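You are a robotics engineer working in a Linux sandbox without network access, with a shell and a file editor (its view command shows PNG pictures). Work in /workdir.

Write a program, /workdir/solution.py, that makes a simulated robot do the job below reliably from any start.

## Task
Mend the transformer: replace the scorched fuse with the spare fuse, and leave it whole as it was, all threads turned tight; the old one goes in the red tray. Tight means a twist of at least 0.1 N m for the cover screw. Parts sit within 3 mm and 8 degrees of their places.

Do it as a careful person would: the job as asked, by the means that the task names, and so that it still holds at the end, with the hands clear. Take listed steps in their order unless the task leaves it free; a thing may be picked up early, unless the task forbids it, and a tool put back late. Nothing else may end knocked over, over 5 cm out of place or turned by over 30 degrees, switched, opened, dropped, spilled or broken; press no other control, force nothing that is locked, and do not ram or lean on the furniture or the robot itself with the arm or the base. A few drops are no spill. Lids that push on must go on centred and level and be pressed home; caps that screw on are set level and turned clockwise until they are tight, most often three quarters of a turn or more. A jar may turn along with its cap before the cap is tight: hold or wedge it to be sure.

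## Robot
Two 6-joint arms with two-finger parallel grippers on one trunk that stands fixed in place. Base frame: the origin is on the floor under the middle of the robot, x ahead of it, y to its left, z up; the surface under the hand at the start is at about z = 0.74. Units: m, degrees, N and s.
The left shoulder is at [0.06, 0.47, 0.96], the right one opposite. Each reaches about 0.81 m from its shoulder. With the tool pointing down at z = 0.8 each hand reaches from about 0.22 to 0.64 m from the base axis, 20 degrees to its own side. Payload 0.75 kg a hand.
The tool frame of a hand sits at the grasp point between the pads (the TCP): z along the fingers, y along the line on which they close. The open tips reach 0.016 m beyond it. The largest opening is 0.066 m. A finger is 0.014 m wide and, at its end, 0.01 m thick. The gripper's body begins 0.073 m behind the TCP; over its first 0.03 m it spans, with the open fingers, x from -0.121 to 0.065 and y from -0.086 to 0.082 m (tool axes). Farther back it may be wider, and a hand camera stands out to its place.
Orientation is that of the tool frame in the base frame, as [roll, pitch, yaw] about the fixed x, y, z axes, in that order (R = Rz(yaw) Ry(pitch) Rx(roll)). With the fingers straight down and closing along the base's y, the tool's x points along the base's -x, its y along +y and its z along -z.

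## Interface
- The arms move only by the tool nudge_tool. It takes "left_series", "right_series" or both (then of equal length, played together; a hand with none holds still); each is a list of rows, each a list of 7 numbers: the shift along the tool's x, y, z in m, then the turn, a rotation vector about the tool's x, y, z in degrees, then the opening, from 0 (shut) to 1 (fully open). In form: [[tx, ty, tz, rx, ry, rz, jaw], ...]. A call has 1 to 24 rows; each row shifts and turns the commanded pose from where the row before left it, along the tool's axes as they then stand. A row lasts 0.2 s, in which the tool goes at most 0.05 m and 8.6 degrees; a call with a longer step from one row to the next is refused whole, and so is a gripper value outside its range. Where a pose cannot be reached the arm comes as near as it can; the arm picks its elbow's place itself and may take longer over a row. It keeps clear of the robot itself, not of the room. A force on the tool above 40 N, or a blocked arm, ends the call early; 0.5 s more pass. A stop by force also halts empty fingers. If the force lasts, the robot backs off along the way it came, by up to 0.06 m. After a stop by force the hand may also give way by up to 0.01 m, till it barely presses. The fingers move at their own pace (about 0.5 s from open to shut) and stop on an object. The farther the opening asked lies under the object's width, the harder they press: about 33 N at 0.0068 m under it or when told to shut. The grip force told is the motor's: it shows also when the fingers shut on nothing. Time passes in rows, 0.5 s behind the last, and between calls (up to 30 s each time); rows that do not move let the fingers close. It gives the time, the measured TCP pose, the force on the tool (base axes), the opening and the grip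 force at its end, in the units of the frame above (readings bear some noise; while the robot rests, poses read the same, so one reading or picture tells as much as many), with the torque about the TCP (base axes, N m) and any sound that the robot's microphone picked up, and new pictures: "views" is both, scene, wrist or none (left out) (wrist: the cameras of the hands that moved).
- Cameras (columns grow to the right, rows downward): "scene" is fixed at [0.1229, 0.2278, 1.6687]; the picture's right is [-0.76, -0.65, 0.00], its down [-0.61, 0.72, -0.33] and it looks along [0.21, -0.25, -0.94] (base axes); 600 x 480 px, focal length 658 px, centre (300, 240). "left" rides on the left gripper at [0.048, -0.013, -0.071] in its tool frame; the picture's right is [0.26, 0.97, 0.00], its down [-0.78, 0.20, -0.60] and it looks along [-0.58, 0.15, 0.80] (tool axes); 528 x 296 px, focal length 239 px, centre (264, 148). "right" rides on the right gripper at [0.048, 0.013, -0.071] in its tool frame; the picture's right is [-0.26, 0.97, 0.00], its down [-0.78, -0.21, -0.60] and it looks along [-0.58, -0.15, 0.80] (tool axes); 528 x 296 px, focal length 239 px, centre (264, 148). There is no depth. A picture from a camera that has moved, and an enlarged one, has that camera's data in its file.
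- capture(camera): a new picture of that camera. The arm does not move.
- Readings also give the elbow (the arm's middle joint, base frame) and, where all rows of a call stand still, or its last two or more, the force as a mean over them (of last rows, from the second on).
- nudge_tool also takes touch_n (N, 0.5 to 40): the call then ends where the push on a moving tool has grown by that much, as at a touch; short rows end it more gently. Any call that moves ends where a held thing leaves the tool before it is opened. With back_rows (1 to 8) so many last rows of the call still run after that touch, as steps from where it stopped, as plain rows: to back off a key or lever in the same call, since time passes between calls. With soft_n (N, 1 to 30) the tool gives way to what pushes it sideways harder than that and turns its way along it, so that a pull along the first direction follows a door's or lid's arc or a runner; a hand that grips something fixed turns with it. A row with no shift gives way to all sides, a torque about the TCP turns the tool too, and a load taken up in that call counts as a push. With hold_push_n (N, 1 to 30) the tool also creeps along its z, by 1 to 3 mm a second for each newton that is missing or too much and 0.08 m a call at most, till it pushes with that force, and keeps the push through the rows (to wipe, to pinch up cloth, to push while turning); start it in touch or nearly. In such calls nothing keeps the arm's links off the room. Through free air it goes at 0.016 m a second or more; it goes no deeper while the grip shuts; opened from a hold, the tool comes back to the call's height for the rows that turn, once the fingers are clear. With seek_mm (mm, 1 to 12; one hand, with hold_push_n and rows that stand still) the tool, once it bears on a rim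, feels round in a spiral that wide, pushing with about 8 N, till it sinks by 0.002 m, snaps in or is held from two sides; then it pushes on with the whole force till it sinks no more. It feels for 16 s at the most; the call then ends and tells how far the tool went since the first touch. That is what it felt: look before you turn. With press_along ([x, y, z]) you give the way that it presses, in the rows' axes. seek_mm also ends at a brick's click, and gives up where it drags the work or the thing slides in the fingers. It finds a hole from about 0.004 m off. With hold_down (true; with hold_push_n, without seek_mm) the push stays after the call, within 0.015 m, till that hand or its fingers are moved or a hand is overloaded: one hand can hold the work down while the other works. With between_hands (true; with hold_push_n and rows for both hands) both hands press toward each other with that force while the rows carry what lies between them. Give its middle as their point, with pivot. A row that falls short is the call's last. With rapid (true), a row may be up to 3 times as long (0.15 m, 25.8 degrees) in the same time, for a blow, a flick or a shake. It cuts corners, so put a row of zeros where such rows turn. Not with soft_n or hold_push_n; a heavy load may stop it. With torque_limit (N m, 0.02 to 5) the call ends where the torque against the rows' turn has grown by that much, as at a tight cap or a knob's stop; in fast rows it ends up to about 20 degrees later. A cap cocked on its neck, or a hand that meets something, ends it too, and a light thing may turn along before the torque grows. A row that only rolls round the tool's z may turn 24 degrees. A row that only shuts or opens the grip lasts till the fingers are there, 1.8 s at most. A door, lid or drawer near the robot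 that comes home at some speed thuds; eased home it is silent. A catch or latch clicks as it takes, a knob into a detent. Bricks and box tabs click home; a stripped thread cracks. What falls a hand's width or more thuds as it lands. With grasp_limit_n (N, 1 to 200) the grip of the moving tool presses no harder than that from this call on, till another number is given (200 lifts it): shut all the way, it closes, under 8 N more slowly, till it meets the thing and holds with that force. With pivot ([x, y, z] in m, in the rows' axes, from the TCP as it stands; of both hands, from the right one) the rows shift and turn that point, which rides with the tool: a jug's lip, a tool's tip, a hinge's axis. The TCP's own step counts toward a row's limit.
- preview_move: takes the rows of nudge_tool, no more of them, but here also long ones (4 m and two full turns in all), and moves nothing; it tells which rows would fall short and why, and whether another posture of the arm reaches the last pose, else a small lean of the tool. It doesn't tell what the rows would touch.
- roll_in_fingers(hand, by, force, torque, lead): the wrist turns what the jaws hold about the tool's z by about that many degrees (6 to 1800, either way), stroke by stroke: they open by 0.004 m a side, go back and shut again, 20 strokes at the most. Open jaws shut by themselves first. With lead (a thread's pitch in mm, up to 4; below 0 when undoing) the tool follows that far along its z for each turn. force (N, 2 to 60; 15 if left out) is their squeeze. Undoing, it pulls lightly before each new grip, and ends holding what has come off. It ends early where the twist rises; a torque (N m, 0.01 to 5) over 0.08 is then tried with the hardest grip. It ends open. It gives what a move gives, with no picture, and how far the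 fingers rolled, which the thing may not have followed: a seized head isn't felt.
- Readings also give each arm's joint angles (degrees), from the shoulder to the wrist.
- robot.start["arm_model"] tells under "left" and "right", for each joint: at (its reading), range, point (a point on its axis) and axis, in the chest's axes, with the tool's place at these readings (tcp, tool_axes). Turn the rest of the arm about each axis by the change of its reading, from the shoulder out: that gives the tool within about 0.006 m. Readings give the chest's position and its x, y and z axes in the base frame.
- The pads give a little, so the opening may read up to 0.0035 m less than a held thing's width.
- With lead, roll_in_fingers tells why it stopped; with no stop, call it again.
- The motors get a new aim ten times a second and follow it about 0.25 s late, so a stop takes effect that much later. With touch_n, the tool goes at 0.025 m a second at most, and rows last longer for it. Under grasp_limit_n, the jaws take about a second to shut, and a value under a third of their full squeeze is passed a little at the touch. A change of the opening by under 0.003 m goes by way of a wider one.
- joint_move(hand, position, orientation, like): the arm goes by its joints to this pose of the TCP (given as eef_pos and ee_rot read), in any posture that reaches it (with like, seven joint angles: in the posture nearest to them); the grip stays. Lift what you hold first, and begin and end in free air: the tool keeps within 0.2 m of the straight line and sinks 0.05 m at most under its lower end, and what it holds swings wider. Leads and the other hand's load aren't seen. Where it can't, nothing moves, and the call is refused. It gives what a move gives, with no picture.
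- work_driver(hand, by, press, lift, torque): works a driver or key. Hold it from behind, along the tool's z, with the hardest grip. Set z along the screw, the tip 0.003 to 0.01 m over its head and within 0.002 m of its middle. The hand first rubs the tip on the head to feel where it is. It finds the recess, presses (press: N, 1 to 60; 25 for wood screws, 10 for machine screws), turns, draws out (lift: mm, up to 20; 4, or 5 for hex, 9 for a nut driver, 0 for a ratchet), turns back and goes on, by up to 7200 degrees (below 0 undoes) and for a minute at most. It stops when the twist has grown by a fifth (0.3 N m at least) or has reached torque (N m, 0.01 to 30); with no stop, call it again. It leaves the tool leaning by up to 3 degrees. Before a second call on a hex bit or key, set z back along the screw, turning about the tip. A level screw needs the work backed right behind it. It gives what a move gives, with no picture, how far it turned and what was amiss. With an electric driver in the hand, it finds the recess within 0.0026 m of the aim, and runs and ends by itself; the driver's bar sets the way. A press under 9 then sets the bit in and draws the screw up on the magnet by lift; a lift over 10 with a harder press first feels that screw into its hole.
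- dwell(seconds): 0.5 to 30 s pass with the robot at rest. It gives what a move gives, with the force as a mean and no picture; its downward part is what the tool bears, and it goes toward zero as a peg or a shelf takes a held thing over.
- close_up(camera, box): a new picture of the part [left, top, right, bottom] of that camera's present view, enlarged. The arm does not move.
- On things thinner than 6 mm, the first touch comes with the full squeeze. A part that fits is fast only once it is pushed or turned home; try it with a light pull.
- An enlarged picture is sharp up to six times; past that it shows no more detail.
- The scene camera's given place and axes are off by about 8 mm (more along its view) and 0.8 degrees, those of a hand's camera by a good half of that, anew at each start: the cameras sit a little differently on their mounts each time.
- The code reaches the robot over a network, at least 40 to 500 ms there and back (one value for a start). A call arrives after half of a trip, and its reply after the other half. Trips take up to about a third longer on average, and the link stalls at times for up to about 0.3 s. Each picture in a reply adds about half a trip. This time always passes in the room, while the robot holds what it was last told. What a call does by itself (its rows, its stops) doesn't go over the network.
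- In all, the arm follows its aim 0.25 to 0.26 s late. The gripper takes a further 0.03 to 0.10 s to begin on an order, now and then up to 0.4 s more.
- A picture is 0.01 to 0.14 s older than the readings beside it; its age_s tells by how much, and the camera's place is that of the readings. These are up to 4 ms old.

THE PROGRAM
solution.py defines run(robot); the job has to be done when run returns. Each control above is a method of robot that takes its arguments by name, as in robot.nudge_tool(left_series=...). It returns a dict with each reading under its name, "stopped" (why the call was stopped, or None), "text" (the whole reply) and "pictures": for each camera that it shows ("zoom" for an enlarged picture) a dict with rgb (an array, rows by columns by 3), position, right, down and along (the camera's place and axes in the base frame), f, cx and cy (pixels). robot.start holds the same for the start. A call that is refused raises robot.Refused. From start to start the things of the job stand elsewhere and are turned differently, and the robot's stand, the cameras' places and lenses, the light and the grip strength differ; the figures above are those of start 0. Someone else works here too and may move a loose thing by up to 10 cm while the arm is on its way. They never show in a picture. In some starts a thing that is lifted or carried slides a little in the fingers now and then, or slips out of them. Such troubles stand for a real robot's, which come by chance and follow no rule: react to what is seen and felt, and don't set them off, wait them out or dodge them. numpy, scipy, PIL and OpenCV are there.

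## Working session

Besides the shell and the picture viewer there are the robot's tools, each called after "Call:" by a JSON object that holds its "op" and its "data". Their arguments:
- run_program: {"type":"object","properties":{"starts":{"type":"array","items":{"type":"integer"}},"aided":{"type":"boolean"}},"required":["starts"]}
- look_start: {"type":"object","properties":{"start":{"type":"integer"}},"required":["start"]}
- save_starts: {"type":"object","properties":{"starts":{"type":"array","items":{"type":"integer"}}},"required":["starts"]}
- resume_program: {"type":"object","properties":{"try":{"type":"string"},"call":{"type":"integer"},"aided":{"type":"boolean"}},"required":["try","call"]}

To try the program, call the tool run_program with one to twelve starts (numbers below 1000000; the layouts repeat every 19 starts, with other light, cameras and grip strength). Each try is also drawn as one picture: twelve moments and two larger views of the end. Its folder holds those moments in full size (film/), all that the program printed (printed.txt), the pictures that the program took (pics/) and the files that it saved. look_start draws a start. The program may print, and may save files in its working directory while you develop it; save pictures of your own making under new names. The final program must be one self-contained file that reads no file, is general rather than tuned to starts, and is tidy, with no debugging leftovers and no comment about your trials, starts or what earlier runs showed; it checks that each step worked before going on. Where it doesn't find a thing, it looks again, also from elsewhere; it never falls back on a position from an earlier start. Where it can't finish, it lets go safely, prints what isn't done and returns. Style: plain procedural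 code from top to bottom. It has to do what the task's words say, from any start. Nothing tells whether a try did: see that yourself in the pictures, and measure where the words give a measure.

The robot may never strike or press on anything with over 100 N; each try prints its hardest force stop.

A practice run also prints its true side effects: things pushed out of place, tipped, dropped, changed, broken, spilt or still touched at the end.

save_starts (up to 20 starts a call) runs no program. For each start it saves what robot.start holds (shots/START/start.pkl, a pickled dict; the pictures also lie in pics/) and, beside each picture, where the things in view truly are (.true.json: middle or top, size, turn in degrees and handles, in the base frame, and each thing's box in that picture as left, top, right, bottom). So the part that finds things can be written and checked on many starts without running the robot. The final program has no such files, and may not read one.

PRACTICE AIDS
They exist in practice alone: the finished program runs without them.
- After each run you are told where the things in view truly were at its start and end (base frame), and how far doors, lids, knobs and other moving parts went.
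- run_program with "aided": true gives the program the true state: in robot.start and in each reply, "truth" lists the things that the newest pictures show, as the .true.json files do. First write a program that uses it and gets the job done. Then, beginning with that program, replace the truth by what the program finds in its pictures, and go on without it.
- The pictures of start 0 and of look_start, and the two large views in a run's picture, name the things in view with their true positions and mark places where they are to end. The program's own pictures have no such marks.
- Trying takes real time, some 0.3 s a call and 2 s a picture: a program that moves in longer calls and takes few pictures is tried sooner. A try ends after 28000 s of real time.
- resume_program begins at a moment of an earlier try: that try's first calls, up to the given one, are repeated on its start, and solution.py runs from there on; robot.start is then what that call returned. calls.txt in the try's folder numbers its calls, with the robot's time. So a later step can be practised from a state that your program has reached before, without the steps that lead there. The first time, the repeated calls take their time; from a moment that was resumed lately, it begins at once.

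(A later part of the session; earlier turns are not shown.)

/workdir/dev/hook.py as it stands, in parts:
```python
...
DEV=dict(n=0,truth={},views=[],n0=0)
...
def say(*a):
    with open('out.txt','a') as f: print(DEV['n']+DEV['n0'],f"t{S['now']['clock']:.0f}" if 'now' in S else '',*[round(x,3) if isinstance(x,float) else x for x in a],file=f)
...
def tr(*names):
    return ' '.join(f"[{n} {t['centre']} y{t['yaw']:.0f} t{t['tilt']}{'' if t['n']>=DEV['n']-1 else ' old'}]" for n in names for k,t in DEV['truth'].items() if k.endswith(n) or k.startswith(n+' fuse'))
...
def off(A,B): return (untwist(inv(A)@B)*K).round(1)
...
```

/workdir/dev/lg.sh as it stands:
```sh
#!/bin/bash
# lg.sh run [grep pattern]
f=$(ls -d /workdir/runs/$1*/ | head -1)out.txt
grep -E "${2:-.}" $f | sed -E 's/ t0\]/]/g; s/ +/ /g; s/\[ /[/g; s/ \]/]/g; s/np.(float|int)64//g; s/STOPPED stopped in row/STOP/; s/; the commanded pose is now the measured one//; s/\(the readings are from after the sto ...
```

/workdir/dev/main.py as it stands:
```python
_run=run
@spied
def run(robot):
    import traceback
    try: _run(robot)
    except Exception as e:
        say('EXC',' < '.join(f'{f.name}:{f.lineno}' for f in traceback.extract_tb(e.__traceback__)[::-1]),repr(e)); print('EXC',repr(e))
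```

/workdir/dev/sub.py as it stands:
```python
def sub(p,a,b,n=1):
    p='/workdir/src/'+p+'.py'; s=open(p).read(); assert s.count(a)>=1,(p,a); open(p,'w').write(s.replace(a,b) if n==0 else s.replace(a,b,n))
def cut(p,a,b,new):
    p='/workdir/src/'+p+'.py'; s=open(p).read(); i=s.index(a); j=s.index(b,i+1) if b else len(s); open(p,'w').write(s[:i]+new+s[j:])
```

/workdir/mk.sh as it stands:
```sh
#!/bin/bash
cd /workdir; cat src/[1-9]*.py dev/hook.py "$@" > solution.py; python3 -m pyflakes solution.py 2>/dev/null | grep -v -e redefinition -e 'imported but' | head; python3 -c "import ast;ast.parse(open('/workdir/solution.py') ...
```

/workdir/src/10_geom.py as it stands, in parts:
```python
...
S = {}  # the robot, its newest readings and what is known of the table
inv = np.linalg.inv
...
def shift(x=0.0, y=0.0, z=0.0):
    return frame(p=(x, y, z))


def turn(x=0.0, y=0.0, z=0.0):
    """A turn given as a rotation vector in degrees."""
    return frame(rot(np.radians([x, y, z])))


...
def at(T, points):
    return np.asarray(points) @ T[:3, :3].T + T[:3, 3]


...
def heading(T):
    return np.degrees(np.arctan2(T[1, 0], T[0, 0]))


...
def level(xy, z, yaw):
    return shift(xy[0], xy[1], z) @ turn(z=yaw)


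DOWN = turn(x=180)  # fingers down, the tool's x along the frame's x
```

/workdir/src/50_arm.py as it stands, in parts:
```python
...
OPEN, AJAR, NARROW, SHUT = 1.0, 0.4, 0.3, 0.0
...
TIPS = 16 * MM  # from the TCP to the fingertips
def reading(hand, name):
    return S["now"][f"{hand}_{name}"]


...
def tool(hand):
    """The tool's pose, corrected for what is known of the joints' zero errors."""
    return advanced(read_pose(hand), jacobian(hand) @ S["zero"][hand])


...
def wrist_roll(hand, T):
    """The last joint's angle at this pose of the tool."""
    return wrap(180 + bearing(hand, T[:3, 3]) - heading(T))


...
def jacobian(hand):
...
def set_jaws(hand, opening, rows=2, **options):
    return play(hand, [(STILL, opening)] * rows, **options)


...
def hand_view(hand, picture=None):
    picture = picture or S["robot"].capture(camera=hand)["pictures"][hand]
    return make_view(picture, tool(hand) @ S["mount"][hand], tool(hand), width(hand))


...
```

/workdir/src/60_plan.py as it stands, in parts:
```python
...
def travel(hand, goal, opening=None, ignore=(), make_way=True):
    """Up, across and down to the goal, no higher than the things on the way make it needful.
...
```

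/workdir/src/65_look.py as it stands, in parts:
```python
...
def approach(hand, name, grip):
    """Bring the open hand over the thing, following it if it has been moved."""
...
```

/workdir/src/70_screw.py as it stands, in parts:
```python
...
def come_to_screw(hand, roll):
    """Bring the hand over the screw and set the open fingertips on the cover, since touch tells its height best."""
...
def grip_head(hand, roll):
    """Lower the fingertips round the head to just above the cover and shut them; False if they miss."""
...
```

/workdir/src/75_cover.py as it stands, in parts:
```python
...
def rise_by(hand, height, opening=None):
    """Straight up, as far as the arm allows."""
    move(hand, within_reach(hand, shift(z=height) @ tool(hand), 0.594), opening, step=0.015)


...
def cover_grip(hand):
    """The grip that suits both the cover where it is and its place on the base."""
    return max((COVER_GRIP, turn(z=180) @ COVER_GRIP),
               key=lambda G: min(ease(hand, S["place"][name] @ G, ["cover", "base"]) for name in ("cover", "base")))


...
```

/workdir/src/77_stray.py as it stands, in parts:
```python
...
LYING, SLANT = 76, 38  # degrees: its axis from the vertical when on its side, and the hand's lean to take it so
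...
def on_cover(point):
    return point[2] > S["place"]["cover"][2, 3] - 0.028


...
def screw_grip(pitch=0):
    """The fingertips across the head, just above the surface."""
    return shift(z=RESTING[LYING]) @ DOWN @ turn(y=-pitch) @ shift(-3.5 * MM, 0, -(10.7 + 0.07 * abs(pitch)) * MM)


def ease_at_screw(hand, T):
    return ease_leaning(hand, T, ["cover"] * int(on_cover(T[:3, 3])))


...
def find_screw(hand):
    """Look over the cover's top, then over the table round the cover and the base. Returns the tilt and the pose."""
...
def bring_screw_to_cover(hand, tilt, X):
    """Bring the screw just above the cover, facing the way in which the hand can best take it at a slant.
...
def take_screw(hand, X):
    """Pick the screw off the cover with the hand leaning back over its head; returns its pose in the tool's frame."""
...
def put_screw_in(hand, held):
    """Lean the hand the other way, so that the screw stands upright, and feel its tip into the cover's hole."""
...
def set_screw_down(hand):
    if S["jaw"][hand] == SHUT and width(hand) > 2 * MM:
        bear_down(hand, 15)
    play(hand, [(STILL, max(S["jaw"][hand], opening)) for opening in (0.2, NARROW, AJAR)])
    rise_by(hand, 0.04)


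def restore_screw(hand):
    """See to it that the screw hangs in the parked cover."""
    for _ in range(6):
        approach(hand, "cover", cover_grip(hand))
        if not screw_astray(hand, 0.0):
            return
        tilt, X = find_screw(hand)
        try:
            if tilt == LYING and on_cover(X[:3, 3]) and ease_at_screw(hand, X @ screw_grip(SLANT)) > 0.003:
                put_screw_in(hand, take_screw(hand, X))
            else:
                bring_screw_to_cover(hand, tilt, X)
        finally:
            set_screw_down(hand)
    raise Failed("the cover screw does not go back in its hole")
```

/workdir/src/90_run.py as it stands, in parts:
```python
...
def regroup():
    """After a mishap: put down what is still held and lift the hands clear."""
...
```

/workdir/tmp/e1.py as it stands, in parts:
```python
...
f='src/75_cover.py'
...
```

```bash
cd /workdir && python3 - <<'E'
import sys; sys.path.insert(0,'dev')
from sub import *
sub('77_stray','''        tilt, X = find_screw(hand)
        try:
            if tilt == LYING and on_cover(X[:3, 3]) and ease_at_screw(hand, X @ screw_grip(SLANT)) > 0.003:
                put_screw_in(hand, take_screw(hand, X))
            else:
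                bring_screw_to_cover(hand, tilt, X)
        finally:
            set_screw_down(hand)
''','''        tilt, X = find_screw(hand)
        zero, cover = S["zero"][hand].copy(), S["place"]["cover"]
        try:
            if tilt == LYING and on_cover(X[:3, 3]) and ease_at_screw(hand, X @ screw_grip(SLANT)) > 0.003:
                held = take_screw(hand, X)
                say("zero", np.degrees(zero), np.degrees(S["zero"][hand]), off(cover, S["place"]["cover"]))  #D
                forget_lean(hand, zero, cover)
                put_screw_in(hand, held)
                say("zero", np.degrees(zero), np.degrees(S["zero"][hand]), off(cover, S["place"]["cover"]))  #D
            else:
                bring_screw_to_cover(hand, tilt, X)
        finally:
            set_screw_down(hand)
            forget_lean(hand, zero, cover)
''')
sub('77_stray','''def restore_screw(hand):''','''def forget_lean(hand, zero, cover):
    """What a leaning hand measures holds for that posture only: go back to what was measured upright."""
    S["zero"][hand], S["place"]["cover"] = zero.copy(), cover
    S["skew"][hand] = jacobian(hand) @ zero


def restore_screw(hand):''')
E
cat > dev/g17.py <<'E'
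def lose(hand):
    DEV['k']=DEV.get('k',0)+1
    rng=np.random.default_rng(int(1e4*abs(reading(hand,'eef_pos')[0]))+DEV['k'])
    rise=S['rise']; S['rise']=0.0
    approach(hand,'cover',cover_grip(hand))
    roll=np.clip(wrist_roll(hand, shift(*S['place']['cover'][:3, 3]) @ DOWN), -135, 135)
    for _ in range(3):
        come_to_screw(hand,roll)
        if grip_head(hand,roll): break
        set_jaws(hand,AJAR); rise_by(hand,0.03)
    rise_by(hand,0.04); S['rise']=rise
    cover=S['place']['cover']
    p=at(cover,[rng.choice([-1,1])*rng.uniform(.015,.035),0,0.0]); h=0.002+0.012
    a=rng.uniform(0,6.28)
    T=level(p[:2],p[2]+TIPS+h,heading(tool(hand)@inv(DOWN)))@DOWN@turn(20*np.cos(a),20*np.sin(a))
    travel(hand,T,ignore=['cover']); set_jaws(hand,AJAR,4); rise_by(hand,0.05,OPEN); hand_view(hand)
    say('LOST',p,h,tr('screw','cover'))
def _scr(hand): restore_screw(hand); say('RESTORED',tr('cover','screw'))
STEPS=STEPS[:2]+[(lose,'lose'),(_scr,'screw')]*3
def attempt(step):
    for count in range(4):
        try:
            if count: regroup()
            step(S.get("hand")); return True
        except (Failed, S["robot"].Refused) as trouble:
            say("TROUBLE", step.__name__, trouble, tr("cover","screw"))
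    return False
E
./mk.sh dev/g17.py dev/main.py
```

```text
(no output)
```

Call:
{"op": "run_program", "data": {"starts": [20417,200,201,202,203,204,205,206,207,208], "aided": true}}

```text
start 20417: the program ran to its end; ended at 669 s after 408 calls; force stops 0; side effects: none; picture: runs/075_start20417/film.png
truly, at the start (base frame, m): transformer base middle [0.451, -0.101, 0.768], turned -116.0 degrees; blue transformer cover middle [0.457, -0.089, 0.772], turned -116.0 degrees; spare fuse middle [0.34, 0.084, 0.764], turned -98.0 degrees; cover screw middle [0.457, -0.089, 0.796], turned -116.0 degrees; scorched fuse middle [0.441, -0.122, 0.772], turned -116.0 degrees; red tray top [0.321, -0.056, 0.744], turned 91.0 degrees; orange screwdriver middle [0.464, -0.275, 0.85], turned -129.0 degrees; wooden tool stand middle [0.467, -0.271, 0.773], turned -123.0 degrees; red tray middle [0.321, -0.056, 0.752], turned 91.0 degrees; wooden fuse rest middle [0.339, 0.066, 0.751], turned -98.0 degrees; transformer leaflet middle [0.695, -0.025, 0.873], turned -73.0 degrees
truly, at the end (base frame, m): transformer base middle [0.45, -0.101, 0.768], turned -117.0 degrees; blue transformer cover middle [0.292, -0.22, 0.767], turned -89.0 degrees; spare fuse middle [0.34, 0.084, 0.764], turned -98.0 degrees; cover screw middle [0.292, -0.22, 0.791], turned 53.0 degrees; scorched fuse middle [0.44, -0.122, 0.772], turned -117.0 degrees; red tray top [0.321, -0.056, 0.744], turned 91.0 degrees; orange screwdriver middle [0.464, -0.275, 0.85], turned -129.0 degrees; wooden tool stand middle [0.467, -0.271, 0.773], turned -123.0 degrees; red tray middle [0.321, -0.056, 0.752], turned 91.0 degrees; wooden fuse rest middle [0.339, 0.066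, 0.751], turned -98.0 degrees

start 200: the program ran to its end; ended at 1022 s after 519 calls; force stops 0; side effects: none; picture: runs/075_start200/film.png
truly, at the start (base frame, m): transformer base middle [0.283, -0.21, 0.768], turned -112.0 degrees; blue transformer cover middle [0.288, -0.197, 0.772], turned -112.0 degrees; spare fuse middle [0.244, -0.001, 0.764], turned -100.0 degrees; cover screw middle [0.288, -0.197, 0.796], turned -112.0 degrees; red tray top [0.347, -0.044, 0.744], turned -88.0 degrees; orange screwdriver middle [0.295, -0.407, 0.85], turned -113.0 degrees; wooden fuse rest middle [0.242, -0.019, 0.751], turned -100.0 degrees; red tray middle [0.347, -0.044, 0.752], turned -88.0 degrees; wooden tool stand middle [0.297, -0.402, 0.773], turned -107.0 degrees; transformer leaflet middle [0.599, -0.066, 0.873], turned -98.0 degrees
truly, at the end (base frame, m): transformer base middle [0.281, -0.211, 0.768], turned -113.0 degrees; blue transformer cover middle [0.241, -0.142, 0.767], turned -113.0 degrees; spare fuse middle [0.244, -0.001, 0.764], turned -100.0 degrees; cover screw middle [0.241, -0.141, 0.791], turned -28.0 degrees; scorched fuse middle [0.272, -0.232, 0.772], turned -113.0 degrees; red tray top [0.347, -0.044, 0.744], turned -88.0 degrees; orange screwdriver middle [0.295, -0.407, 0.85], turned -113.0 degrees; wooden tool stand middle [0.297, -0.402, 0.773], turned -107.0 degrees; cream cord switch middle [0.42, 0.55, 0.748], turned -20.0 degrees; brown mailer right inner wall middle [0.295, 0.631, 0.741], turned to 0.0 degrees (shut 90.0, open 0.0); brown mailer right wall top middle [0.295, 0.67, 0.741], turned to 0.0 degrees (shut 90.0, open 0.0)
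truly, parts that move: brown mailer right inner wall turns from 90 (shut) to 0 (open) degrees: 0 at the start, 0 to 0 on the way, 0 at the end; brown mailer right wall top turns from 90 (shut) to 0 (open) degrees: 0 at the start, 0 to 0 on the way, 0 at the end

start 201: the program ran to its end; ended at 839 s after 464 calls; force stops 0; side effects: none; picture: runs/075_start201/film.png
truly, at the start (base frame, m): transformer base middle [0.451, -0.101, 0.768], turned -116.0 degrees; blue transformer cover middle [0.457, -0.088, 0.772], turned -116.0 degrees; spare fuse middle [0.34, 0.084, 0.764], turned -98.0 degrees; cover screw middle [0.457, -0.088, 0.796], turned -116.0 degrees; scorched fuse middle [0.441, -0.122, 0.772], turned -116.0 degrees; red tray top [0.321, -0.056, 0.744], turned 91.0 degrees; orange screwdriver middle [0.464, -0.275, 0.85], turned -129.0 degrees; wooden tool stand middle [0.467, -0.271, 0.773], turned -123.0 degrees; wooden fuse rest middle [0.339, 0.066, 0.751], turned -98.0 degrees; red tray middle [0.321, -0.056, 0.752], turned 91.0 degrees; transformer leaflet middle [0.695, -0.025, 0.873], turned -73.0 degrees
truly, at the end (base frame, m): transformer base middle [0.448, -0.102, 0.768], turned -117.0 degrees; blue transformer cover middle [0.345, -0.244, 0.767], turned -103.0 degrees; spare fuse middle [0.34, 0.084, 0.764], turned -98.0 degrees; cover screw middle [0.344, -0.245, 0.791], turned 170.0 degrees; scorched fuse middle [0.438, -0.123, 0.772], turned -117.0 degrees; red tray top [0.321, -0.056, 0.744], turned 91.0 degrees; orange screwdriver middle [0.464, -0.275, 0.85], turned -129.0 degrees; wooden tool stand middle [0.467, -0.271, 0.773], turned -123.0 degrees; red tray middle [0.321, -0.056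, 0.752], turned 91.0 degrees; wooden fuse rest middle [0.339, 0.066, 0.751], turned -98.0 degrees

start 202: the program ran to its end; ended at 958 s after 549 calls; force stops 0; side effects: none; picture: runs/075_start202/film.png
truly, at the start (base frame, m): transformer base middle [0.242, -0.225, 0.768], turned -82.0 degrees; blue transformer cover middle [0.24, -0.211, 0.772], turned -82.0 degrees; spare fuse middle [0.319, 0.141, 0.764], turned -111.0 degrees; cover screw middle [0.24, -0.211, 0.796], turned -82.0 degrees; red tray top [0.351, -0.036, 0.744], turned -117.0 degrees; orange screwdriver middle [0.404, -0.3, 0.85], turned -73.0 degrees; red tray middle [0.351, -0.036, 0.752], turned -117.0 degrees; wooden tool stand middle [0.402, -0.295, 0.773], turned -67.0 degrees; wooden fuse rest middle [0.313, 0.124, 0.751], turned -111.0 degrees; transformer leaflet middle [0.609, -0.085, 0.873], turned -93.0 degrees
truly, at the end (base frame, m): transformer base middle [0.243, -0.222, 0.768], turned -82.0 degrees; blue transformer cover middle [0.31, -0.418, 0.767], turned -84.0 degrees; spare fuse middle [0.319, 0.141, 0.764], turned -111.0 degrees; cover screw middle [0.311, -0.418, 0.791], turned 132.0 degrees; scorched fuse middle [0.247, -0.245, 0.772], turned -82.0 degrees; red tray top [0.351, -0.036, 0.744], turned -117.0 degrees; orange screwdriver middle [0.404, -0.297, 0.85], turned -83.0 degrees; wooden tool stand middle [0.402, -0.295, 0.773], turned -67.0 degrees; wooden fuse rest middle [0.313, 0.124, 0.751], turned -111.0 degrees

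start 203: the program ran to its end; ended at 801 s after 439 calls; force stops 1, the hardest at 40 N; side effects: none; picture: runs/075_start203/film.png
truly, at the start (base frame, m): transformer base middle [0.283, -0.315, 0.768], turned -72.0 degrees; blue transformer cover middle [0.279, -0.302, 0.772], turned -72.0 degrees; spare fuse middle [0.224, -0.074, 0.764], turned -97.0 degrees; cover screw middle [0.279, -0.302, 0.796], turned -72.0 degrees; red tray top [0.44, -0.02, 0.744], turned -90.0 degrees; orange screwdriver middle [0.445, -0.488, 0.85], turned -122.0 degrees; red tray middle [0.44, -0.02, 0.752], turned -90.0 degrees; wooden fuse rest middle [0.223, -0.092, 0.751], turned -97.0 degrees; wooden tool stand middle [0.448, -0.483, 0.773], turned -116.0 degrees; transformer leaflet middle [0.649, -0.125, 0.873], turned -77.0 degrees
truly, at the end (base frame, m): transformer base middle [0.288, -0.312, 0.768], turned -69.0 degrees; blue transformer cover middle [0.386, -0.277, 0.767], turned -69.0 degrees; spare fuse middle [0.285, -0.018, 0.745], turned 59.0 degrees; cover screw middle [0.386, -0.278, 0.791], turned 52.0 degrees; scorched fuse middle [0.296, -0.334, 0.772], turned -69.0 degrees; red tray top [0.44, -0.02, 0.744], turned -90.0 degrees; orange screwdriver middle [0.445, -0.488, 0.85], turned -122.0 degrees; wooden tool stand middle [0.448, -0.483, 0.773], turned -116.0 degrees; brown mailer right inner wall middle [0.345, 0.581, 0.741], turned to 0.0 degrees (shut 90.0, open 0.0); cream cord switch middle [0.47, 0.5, 0.748], turned -20.0 degrees; wooden fuse rest middle [0.233, -0.094, 0.751], turned -110.0 degrees; brown mailer right wall top middle [0.345, 0.62, 0.741], turned to 0.0 degrees (shut 90.0, open 0.0); brown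 mailer right front ear middle [0.248, 0.672, 0.741], turned to -0.0 degrees (shut 90.0, open 0.0); brown mailer right outer wall middle [0.345, 0.66, 0.741], turned to -0.0 degrees (shut 90.0, open 0.0)
truly, parts that move: brown mailer right inner wall turns from 90 (shut) to 0 (open) degrees: 0 at the start, 0 to 0 on the way, 0 at the end; brown mailer right wall top turns from 90 (shut) to 0 (open) degrees: 0 at the start, 0 to 0 on the way, 0 at the end; brown mailer right front ear turns from 90 (shut) to 0 (open) degrees: -0 at the start, -0 to -0 on the way, -0 at the end; brown mailer right outer wall turns from 90 (shut) to 0 (open) degrees: -0 at the start, -0 to -0 on the way, -0 at the end

start 204: the program ran to its end; ended at 760 s after 470 calls; force stops 0; side effects: none; picture: runs/075_start204/film.png
truly, at the start (base frame, m): transformer base middle [0.408, -0.093, 0.768], turned -114.0 degrees; blue transformer cover middle [0.414, -0.08, 0.772], turned -114.0 degrees; spare fuse middle [0.403, 0.129, 0.764], turned -84.0 degrees; cover screw middle [0.414, -0.08, 0.796], turned -114.0 degrees; red tray top [0.274, 0.178, 0.744], turned -1.0 degrees; orange screwdriver middle [0.43, -0.301, 0.85], turned -122.0 degrees; wooden fuse rest middle [0.406, 0.112, 0.751], turned -84.0 degrees; red tray middle [0.274, 0.178, 0.752], turned -1.0 degrees; wooden tool stand middle [0.433, -0.296, 0.773], turned -116.0 degrees; transformer leaflet middle [0.674, -0.036, 0.873], turned -109.0 degrees
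truly, at the end (base frame, m): transformer base middle [0.409, -0.092, 0.768], turned -114.0 degrees; blue transformer cover middle [0.295, -0.227, 0.767], turned -130.0 degrees; spare fuse middle [0.403, 0.129, 0.764], turned -84.0 degrees; cover screw middle [0.293, -0.227, 0.791], turned 139.0 degrees; scorched fuse middle [0.399, -0.113, 0.772], turned -114.0 degrees; red tray top [0.274, 0.178, 0.744], turned -1.0 degrees; orange screwdriver middle [0.43, -0.301, 0.85], turned -122.0 degrees; wooden tool stand middle [0.433, -0.296, 0.773], turned -116.0 degrees; red tray middle [0.274, 0.178, 0.752], turned -1.0 degrees; wooden fuse rest middle [0.406, 0.112, 0.751], turned -84.0 degrees; cream cord switch middle [0.47, 0.6, 0.748], turned -20.0 degrees

start 205: the program ran to its end; ended at 863 s after 521 calls; force stops 0; side effects: none; picture: runs/075_start205/film.png
truly, at the start (base frame, m): transformer base middle [0.338, -0.156, 0.768], turned -155.0 degrees; blue transformer cover middle [0.351, -0.15, 0.772], turned -155.0 degrees; spare fuse middle [0.23, 0.092, 0.764], turned -98.0 degrees; cover screw middle [0.351, -0.15, 0.796], turned -155.0 degrees; red tray top [0.37, -0.002, 0.744], turned 8.0 degrees; red tray middle [0.37, -0.002, 0.752], turned 8.0 degrees; orange screwdriver middle [0.39, -0.296, 0.85], turned -127.0 degrees; wooden fuse rest middle [0.228, 0.074, 0.751], turned -98.0 degrees; wooden tool stand middle [0.393, -0.291, 0.773], turned -121.0 degrees; transformer leaflet middle [0.585, -0.172, 0.873], turned -83.0 degrees
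truly, at the end (base frame, m): transformer base middle [0.34, -0.154, 0.768], turned -155.0 degrees; blue transformer cover middle [0.257, -0.24, 0.767], turned -66.0 degrees; spare fuse middle [0.23, 0.092, 0.764], turned -98.0 degrees; cover screw middle [0.258, -0.24, 0.791], turned -92.0 degrees; scorched fuse middle [0.319, -0.164, 0.772], turned -155.0 degrees; red tray top [0.37, -0.002, 0.744], turned 8.0 degrees; orange screwdriver middle [0.39, -0.296, 0.85], turned -127.0 degrees; wooden tool stand middle [0.393, -0.291, 0.773], turned -121.0 degrees; cream cord switch middle [0.42, 0.6, 0.748], turned -20.0 degrees; wooden fuse rest middle [0.228, 0.074, 0.751], turned -98.0 degrees; transformer leaflet middle [0.585, -0.172, 0.873], turned -83.0 degrees; brown mailer right inner wall middle [0.295, 0.681, 0.741], turned to 0.0 degrees (shut 90.0, open 0.0)
truly, parts that move: brown mailer right inner wall turns from 90 (shut) to 0 (open) degrees: 0 at the start, 0 to 0 on the way, 0 at the end

start 206: the program ran to its end; ended at 842 s after 497 calls; force stops 5, the hardest at 54 N; side effects: none; picture: runs/075_start206/film.png
truly, at the start (base frame, m): transformer base middle [0.228, -0.049, 0.768], turned -83.0 degrees; blue transformer cover middle [0.226, -0.035, 0.772], turned -83.0 degrees; spare fuse middle [0.382, 0.231, 0.764], turned -110.0 degrees; cover screw middle [0.226, -0.035, 0.796], turned -83.0 degrees; red tray top [0.371, 0.047, 0.744], turned -148.0 degrees; orange screwdriver middle [0.299, -0.253, 0.85], turned -77.0 degrees; wooden fuse rest middle [0.376, 0.213, 0.751], turned -110.0 degrees; red tray middle [0.371, 0.047, 0.752], turned -148.0 degrees; wooden tool stand middle [0.298,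 -0.248, 0.773], turned -71.0 degrees; transformer leaflet middle [0.602, 0.091, 0.873], turned -96.0 degrees
truly, at the end (base frame, m): transformer base middle [0.237, -0.061, 0.768], turned -81.0 degrees; blue transformer cover middle [0.273, 0.295, 0.767], turned -108.0 degrees; spare fuse middle [0.379, 0.245, 0.764], turned -106.0 degrees; cover screw middle [0.355, 0.269, 0.744], turned -58.0 degrees; scorched fuse middle [0.241, -0.084, 0.772], turned -81.0 degrees; red tray top [0.371, 0.047, 0.744], turned -148.0 degrees; orange screwdriver middle [0.299, -0.253, 0.85], turned -77.0 degrees; wooden tool stand middle [0.298, -0.248, 0.773], turned -71.0 degrees; wooden fuse rest middle [0.376, 0.232, 0.751], turned -106.0 degrees; red tray middle [0.371, 0.047, 0.752], turned -148.0 degrees
Not done: screw

start 207: the program ran to its end; ended at 696 s after 393 calls; force stops 0; side effects: none; picture: runs/075_start207/film.png
truly, at the start (base frame, m): transformer base middle [0.27, -0.075, 0.768], turned -117.0 degrees; blue transformer cover middle [0.276, -0.062, 0.772], turned -117.0 degrees; spare fuse middle [0.239, 0.098, 0.764], turned -83.0 degrees; cover screw middle [0.276, -0.062, 0.796], turned -117.0 degrees; red tray top [0.338, 0.14, 0.744], turned -108.0 degrees; orange screwdriver middle [0.281, -0.327, 0.85], turned -64.0 degrees; red tray middle [0.338, 0.14, 0.752], turned -108.0 degrees; wooden fuse rest middle [0.242, 0.081, 0.751], turned -83.0 degrees; wooden tool stand middle [0.279, -0.323, 0.773], turned -58.0 degrees; transformer leaflet middle [0.619, -0.046, 0.873], turned -75.0 degrees
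truly, at the end (base frame, m): transformer base middle [0.263, -0.079, 0.768], turned -119.0 degrees; blue transformer cover middle [0.341, -0.134, 0.767], turned -116.0 degrees; spare fuse middle [0.239, 0.098, 0.764], turned -83.0 degrees; cover screw middle [0.34, -0.133, 0.791], turned -41.0 degrees; scorched fuse middle [0.252, -0.099, 0.772], turned -119.0 degrees; red tray top [0.338, 0.14, 0.744], turned -108.0 degrees; orange screwdriver middle [0.281, -0.327, 0.85], turned -64.0 degrees; wooden tool stand middle [0.279, -0.323, 0.773], turned -58.0 degrees; red tray middle [0.338, 0.14, 0.752], turned -108.0 degrees; wooden fuse rest middle [0.242, 0.081, 0.751], turned -83.0 degrees

start 208: the program ran to its end; ended at 601 s after 389 calls; force stops 0; side effects: none; picture: runs/075_start208/film.png
truly, at the start (base frame, m): transformer base middle [0.35, -0.175, 0.768], turned -81.0 degrees; blue transformer cover middle [0.348, -0.161, 0.772], turned -81.0 degrees; red tray top [0.345, 0.021, 0.744], turned 82.0 degrees; orange screwdriver middle [0.339, -0.375, 0.85], turned -74.0 degrees; red tray middle [0.345, 0.021, 0.752], turned 82.0 degrees; wooden fuse rest middle [0.214, 0.064, 0.751], turned -53.0 degrees; wooden tool stand middle [0.337, -0.37, 0.773], turned -68.0 degrees; transformer leaflet middle [0.597, -0.15, 0.873], turned -98.0 degrees
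truly, at the end (base frame, m): transformer base middle [0.349, -0.174, 0.768], turned -81.0 degrees; blue transformer cover middle [0.259, -0.246, 0.767], turned -69.0 degrees; spare fuse middle [0.202, 0.078, 0.764], turned -53.0 degrees; cover screw middle [0.259, -0.246, 0.791], turned 28.0 degrees; scorched fuse middle [0.353, -0.197, 0.772], turned -81.0 degrees; red tray top [0.345, 0.021, 0.744], turned 82.0 degrees; orange screwdriver middle [0.339, -0.375, 0.85], turned -74.0 degrees; wooden tool stand middle [0.337, -0.37, 0.773], turned -68.0 degrees; cream cord switch middle [0.42, 0.55, 0.748], turned -20.0 degrees; brown mailer right inner wall middle [0.295, 0.631, 0.741], turned to 0.0 degrees (shut 90.0, open 0.0); wooden fuse rest middle [0.214, 0.064, 0.751], turned -53.0 degrees; brown mailer right wall top middle [0.295, 0.67, 0.741], turned to 0.0 degrees (shut 90.0, open 0.0)
truly, parts that move: brown mailer right inner wall turns from 90 (shut) to 0 (open) degrees: 0 at the start, 0 to 0 on the way, 0 at the end; brown mailer right wall top turns from 90 (shut) to 0 (open) degrees: 0 at the start, 0 to 0 on the way, 0 at the end
```

```bash
cd /workdir && for s in 20417 200 201 202 203 204 205 206 207 208; do f=runs/075_start$s/out.txt; echo "$s lost $(grep -c LOST $f) restored $(grep -c RESTORED $f) inserts $(grep -c ' insert ' $f) relays $(grep -c 'relay screw' $f) trouble $(grep -c TROUBLE $f)"; done; for s in 200 202 203 205; do dev/lg.sh 075_start$s 'TROUBLE| zero |STOP' 170; echo; done; dev/lg.sh 075_start206 'LOST|RESTO|TROUBLE| zero |STOP|relay|insert|sought' 190
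```

```text
20417 lost 3 restored 3 inserts 2 relays 1 trouble 0
200 lost 3 restored 3 inserts 3 relays 1 trouble 1
201 lost 3 restored 3 inserts 3 relays 2 trouble 0
202 lost 3 restored 3 inserts 3 relays 2 trouble 0
203 lost 3 restored 3 inserts 3 relays 1 trouble 1
204 lost 3 restored 3 inserts 3 relays 1 trouble 1
205 lost 3 restored 3 inserts 4 relays 4 trouble 0
206 lost 3 restored 2 inserts 2 relays 4 trouble 4
207 lost 3 restored 3 inserts 3 relays 1 trouble 0
208 lost 3 restored 3 inserts 3 relays 1 trouble 0
218 t438 zero [. . . -4.75 -4.25 .] [. . . -4.34 -3.92 .] [-1.9 .5 1.7 . . .7]
231 t462 zero [. . . -4.75 -4.25 .] [. . . -4.41 -4.48 .] [-3.9 2.8 -.3 . . -.8]
371 t765 TROUBLE _scr cannot find the cover screw [cover [.234, -.148, .767] y-113] [screw [.245, -.118, .803] y-94]
429 t863 zero [. . . -4.43 -3.91 .] [. . . -3.5 -4.03 .] [2.4 2. -.2 . . -.6]
442 t887 zero [. . . -4.43 -3.91 .] [. . . -4.16 -3.32 .] [-.3 1. 2.7 . . -.4]
494 t975 zero [. . . -4.1 -4.16 .] [. . . -3. -4.45 .] [4.7 4. 2.3 . . -.9]
508 t1000 zero [. . . -4.1 -4.16 .] [. . . -3.25 -3.23 .] [-4. 3.4 3.4 . . -.6]

301 t520 zero [. . . -3.86 .91 .] [. . . .72 -1.41 .] [12.1 -17.2 .4 . . -5.1]
321 t561 zero [. . . -3.86 .91 .] [. . . -3.57 -.84 .] [-5.7 -17.6 .9 . . -1.3]
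376 t650 zero [. . . -.41 -1.49 .] [. . . -4.61 -4.49 .] [1.1 -19.6 -1.3 . . 3.8]
389 t668 zero [. . . -.41 -1.49 .] [. . . -3.68 -.32 .] [-6.7 12.6 .9 . . 1.9]
519 t892 zero [. . . -.41 -1.29 .] [. . . .26 -1.15 .] [.5 -3. .6 . . -1.4]
538 t936 zero [. . . -.41 -1.29 .] [. . . -3.52 -.04 .] [-2.2 13.6 1.7 . . .3]

90 t179 STOP 3 (right hand): the force on the tool passed its limit at 40 N 
204 t387 zero [. . . 3.22 -.31 .] [. . . 6.32 -2.29 .] [-7. -6.5 .2 . . -4.2]
214 t403 zero [. . . 3.22 -.31 .] [. . . 4.52 .62 .] [.6 1.3 2. . . -.5]
318 t599 STOP 1 (right hand): the held thing left the tool
320 t602 TROUBLE _scr the right arm was stopped on its way: stopped in row 1 (right hand): the held thing left the tool [cover [.39, -.282, .767] y-69] [screw [.373, -.26
348 t647 zero [. . . 3.77 .48 .] [. . . 4.24 -1.06 .] [2. -6.4 -1.3 . . -.6]
362 t671 zero [. . . 3.77 .48 .] [. . . 4.75 .52 .] [3. .2 1. . . -.]
416 t757 zero [. . . 3.54 .64 .] [. . . 4.52 .11 .] [2.5 -.1 -2.2 . . -.]
428 t778 zero [. . . 3.54 .64 .] [. . . 4.19 .56 .] [2.4 -.7 .9 . . .2]

260 t465 zero [. . . 1.83 -2.51 .] [. . . -8.19 -4.56 .] [17.5 5.5 1.8 . . 11.2]
272 t483 zero [. . . 1.83 -2.51 .] [. . . 5.2 -.87 .] [.8 17.6 .3 . . -1.7]
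327 t566 zero [. . . 2.51 -2.06 .] [. . . 18.38 -11.2 .] [-27.6 -52.4 -1.1 . . -17.8]
340 t587 zero [. . . 2.51 -2.06 .] [. . . 4.99 -1.02 .] [-.3 12.4 -.1 . . -1.5]
424 t710 zero [. . . 2.48 -2.02 .] [. . . 1.37 -2.7 .] [-4.8 -4.5 -2.4 . . 1.7]
437 t731 zero [. . . 2.48 -2.02 .] [. . . 5.33 -.82 .] [-.1 15.8 .2 . . -2.4]
498 t828 zero [. . . 2.06 -2.29 .] [. . . 14.34 -9.57 .] [-3. -36.7 -.7 . . -13.2]
510 t844 zero [. . . 2.06 -2.29 .] [. . . 4.73 -.89 .] [.2 10. .6 . . -1.2]

213 t382 LOST [.27 .25 .8] .014 [screw [.244, .251, .799] y140 t76] [cover [.267, .27, .767] y-110]
239 t424 zero [. . . -4.35 -1. .] [. . . -1.96 -1.38 .] [-4.6 3.8 .3 . . .9]
239 t424 insert 30 .039 33.644
249 t439 sought [-.61 -1.72 -3.74] F=[-3.9, 4.7, 5.2] Tz=0.02 w=9.5 [screw [.267, .27, .798] y-65 t2] [cover [.266, .27, .767] y-110]
249 t439 zero [. . . -4.35 -1. .] [. . . -3.52 -.75 .] [-.5 .1 2.2 . . .4]
257 t452 RESTORED [cover [.273, .27, .767] y-110] [screw [.272, .27, .791] y-60]
278 t483 LOST [.28 .26 .8] .014 [screw [.27, .243, .799] y-58 t76] [cover [.272, .272, .767] y-109]
304 t527 zero [. . . -4.55 -.35 .] [. . . -1.13 .06 .] [4. 5.2 -.7 . . 3.1]
304 t527 insert 120 .038 -52.934
317 t546 sought [.73 -1.54 -3.77] F=[1.0, -1.0, .2] Tz=-.13 w=9.6 [screw [.276, .268, .799] y-93 t3] [cover [.275, .268, .767] y-109]
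317 t546 zero [. . . -4.55 -.35 .] [. . . -3.16 -2.31 .] [-11.6 -14.2 .3 . . 1.4]
325 t560 RESTORED [cover [.274, .273, .767] y-109] [screw [.275, .272, .791] y-88]
341 t581 STOP 5 (left hand): the held thing left the tool
345 t586 LOST [.28 .26 .8] .014 [screw [.36, .266, .744] y-57 t76] [cover [.273, .295, .767] y-108]
367 t621 relay screw 76 0 -.009
373 t631 STOP 2 (left hand): the force on the tool passed its limit at 54 N 
380 t642 TROUBLE _scr the fingers missed the cover screw [cover [.273, .295, .767] y-108] [screw [.359, .266, .744] y-57 t76]
404 t680 relay screw 76 0 -.009
409 t689 STOP 2 (left hand): the force on the tool passed its limit at 47 N 
411 t691 STOP 2 (left hand): the force on the tool passed its limit at 52 N 
417 t701 TROUBLE _scr the fingers missed the cover screw [cover [.273, .295, .767] y-108] [screw [.355, .269, .744] y-58 t76]
441 t741 relay screw 76 180 .001
449 t758 STOP 2 (left hand): the force on the tool passed its limit at 40 N 
455 t767 TROUBLE _scr the fingers missed the cover screw [cover [.273, .295, .767] y-108] [screw [.355, .269, .744] y-58 t76]
479 t809 relay screw 76 180 .001
487 t825 STOP 2 (left hand): the force on the tool passed its limit at 42 N 
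494 t836 TROUBLE _scr the fingers missed the cover screw [cover [.273, .295, .767] y-108] [screw [.355, .269, .744] y-58 t76]
```

```bash
cd /workdir && ls runs/075_start203/film; dev/lg.sh 075_start203 'spare' 330 | head -3 | cut -c100-; python3 - <<'E'
import cv2,glob,numpy as np
fs=sorted(glob.glob('/workdir/runs/075_start203/film/*.png'))[:12]
ims=[cv2.putText(cv2.resize(cv2.imread(f),(330,264)),f.split('/')[-1],(3,14),0,.45,(0,255,255)) for f in fs]
fs=sorted(glob.glob('/workdir/runs/075_start206/pics/*_left.png'))
fs=[f for f in fs if int(f.split('/')[-1][:3])>385][::6][:4]
ims+=[cv2.putText(cv2.resize(cv2.imread(f),(330,264)),f.split('/')[-1],(3,14),0,.45,(0,255,255)) for f in fs]
while len(ims)%4: ims.append(ims[0]*0)
cv2.imwrite('/workdir/tmp/v.png',np.vstack([np.hstack(ims[i:i+4]) for i in range(0,len(ims),4)]))
E
```

```text
00_0s.png
01_22s.png
02_69s.png
03_94s.png
04_136s.png
05_171s.png
06_246s.png
07_317s.png
08_441s.png
09_551s.png
10_721s.png
11_801s.png
```

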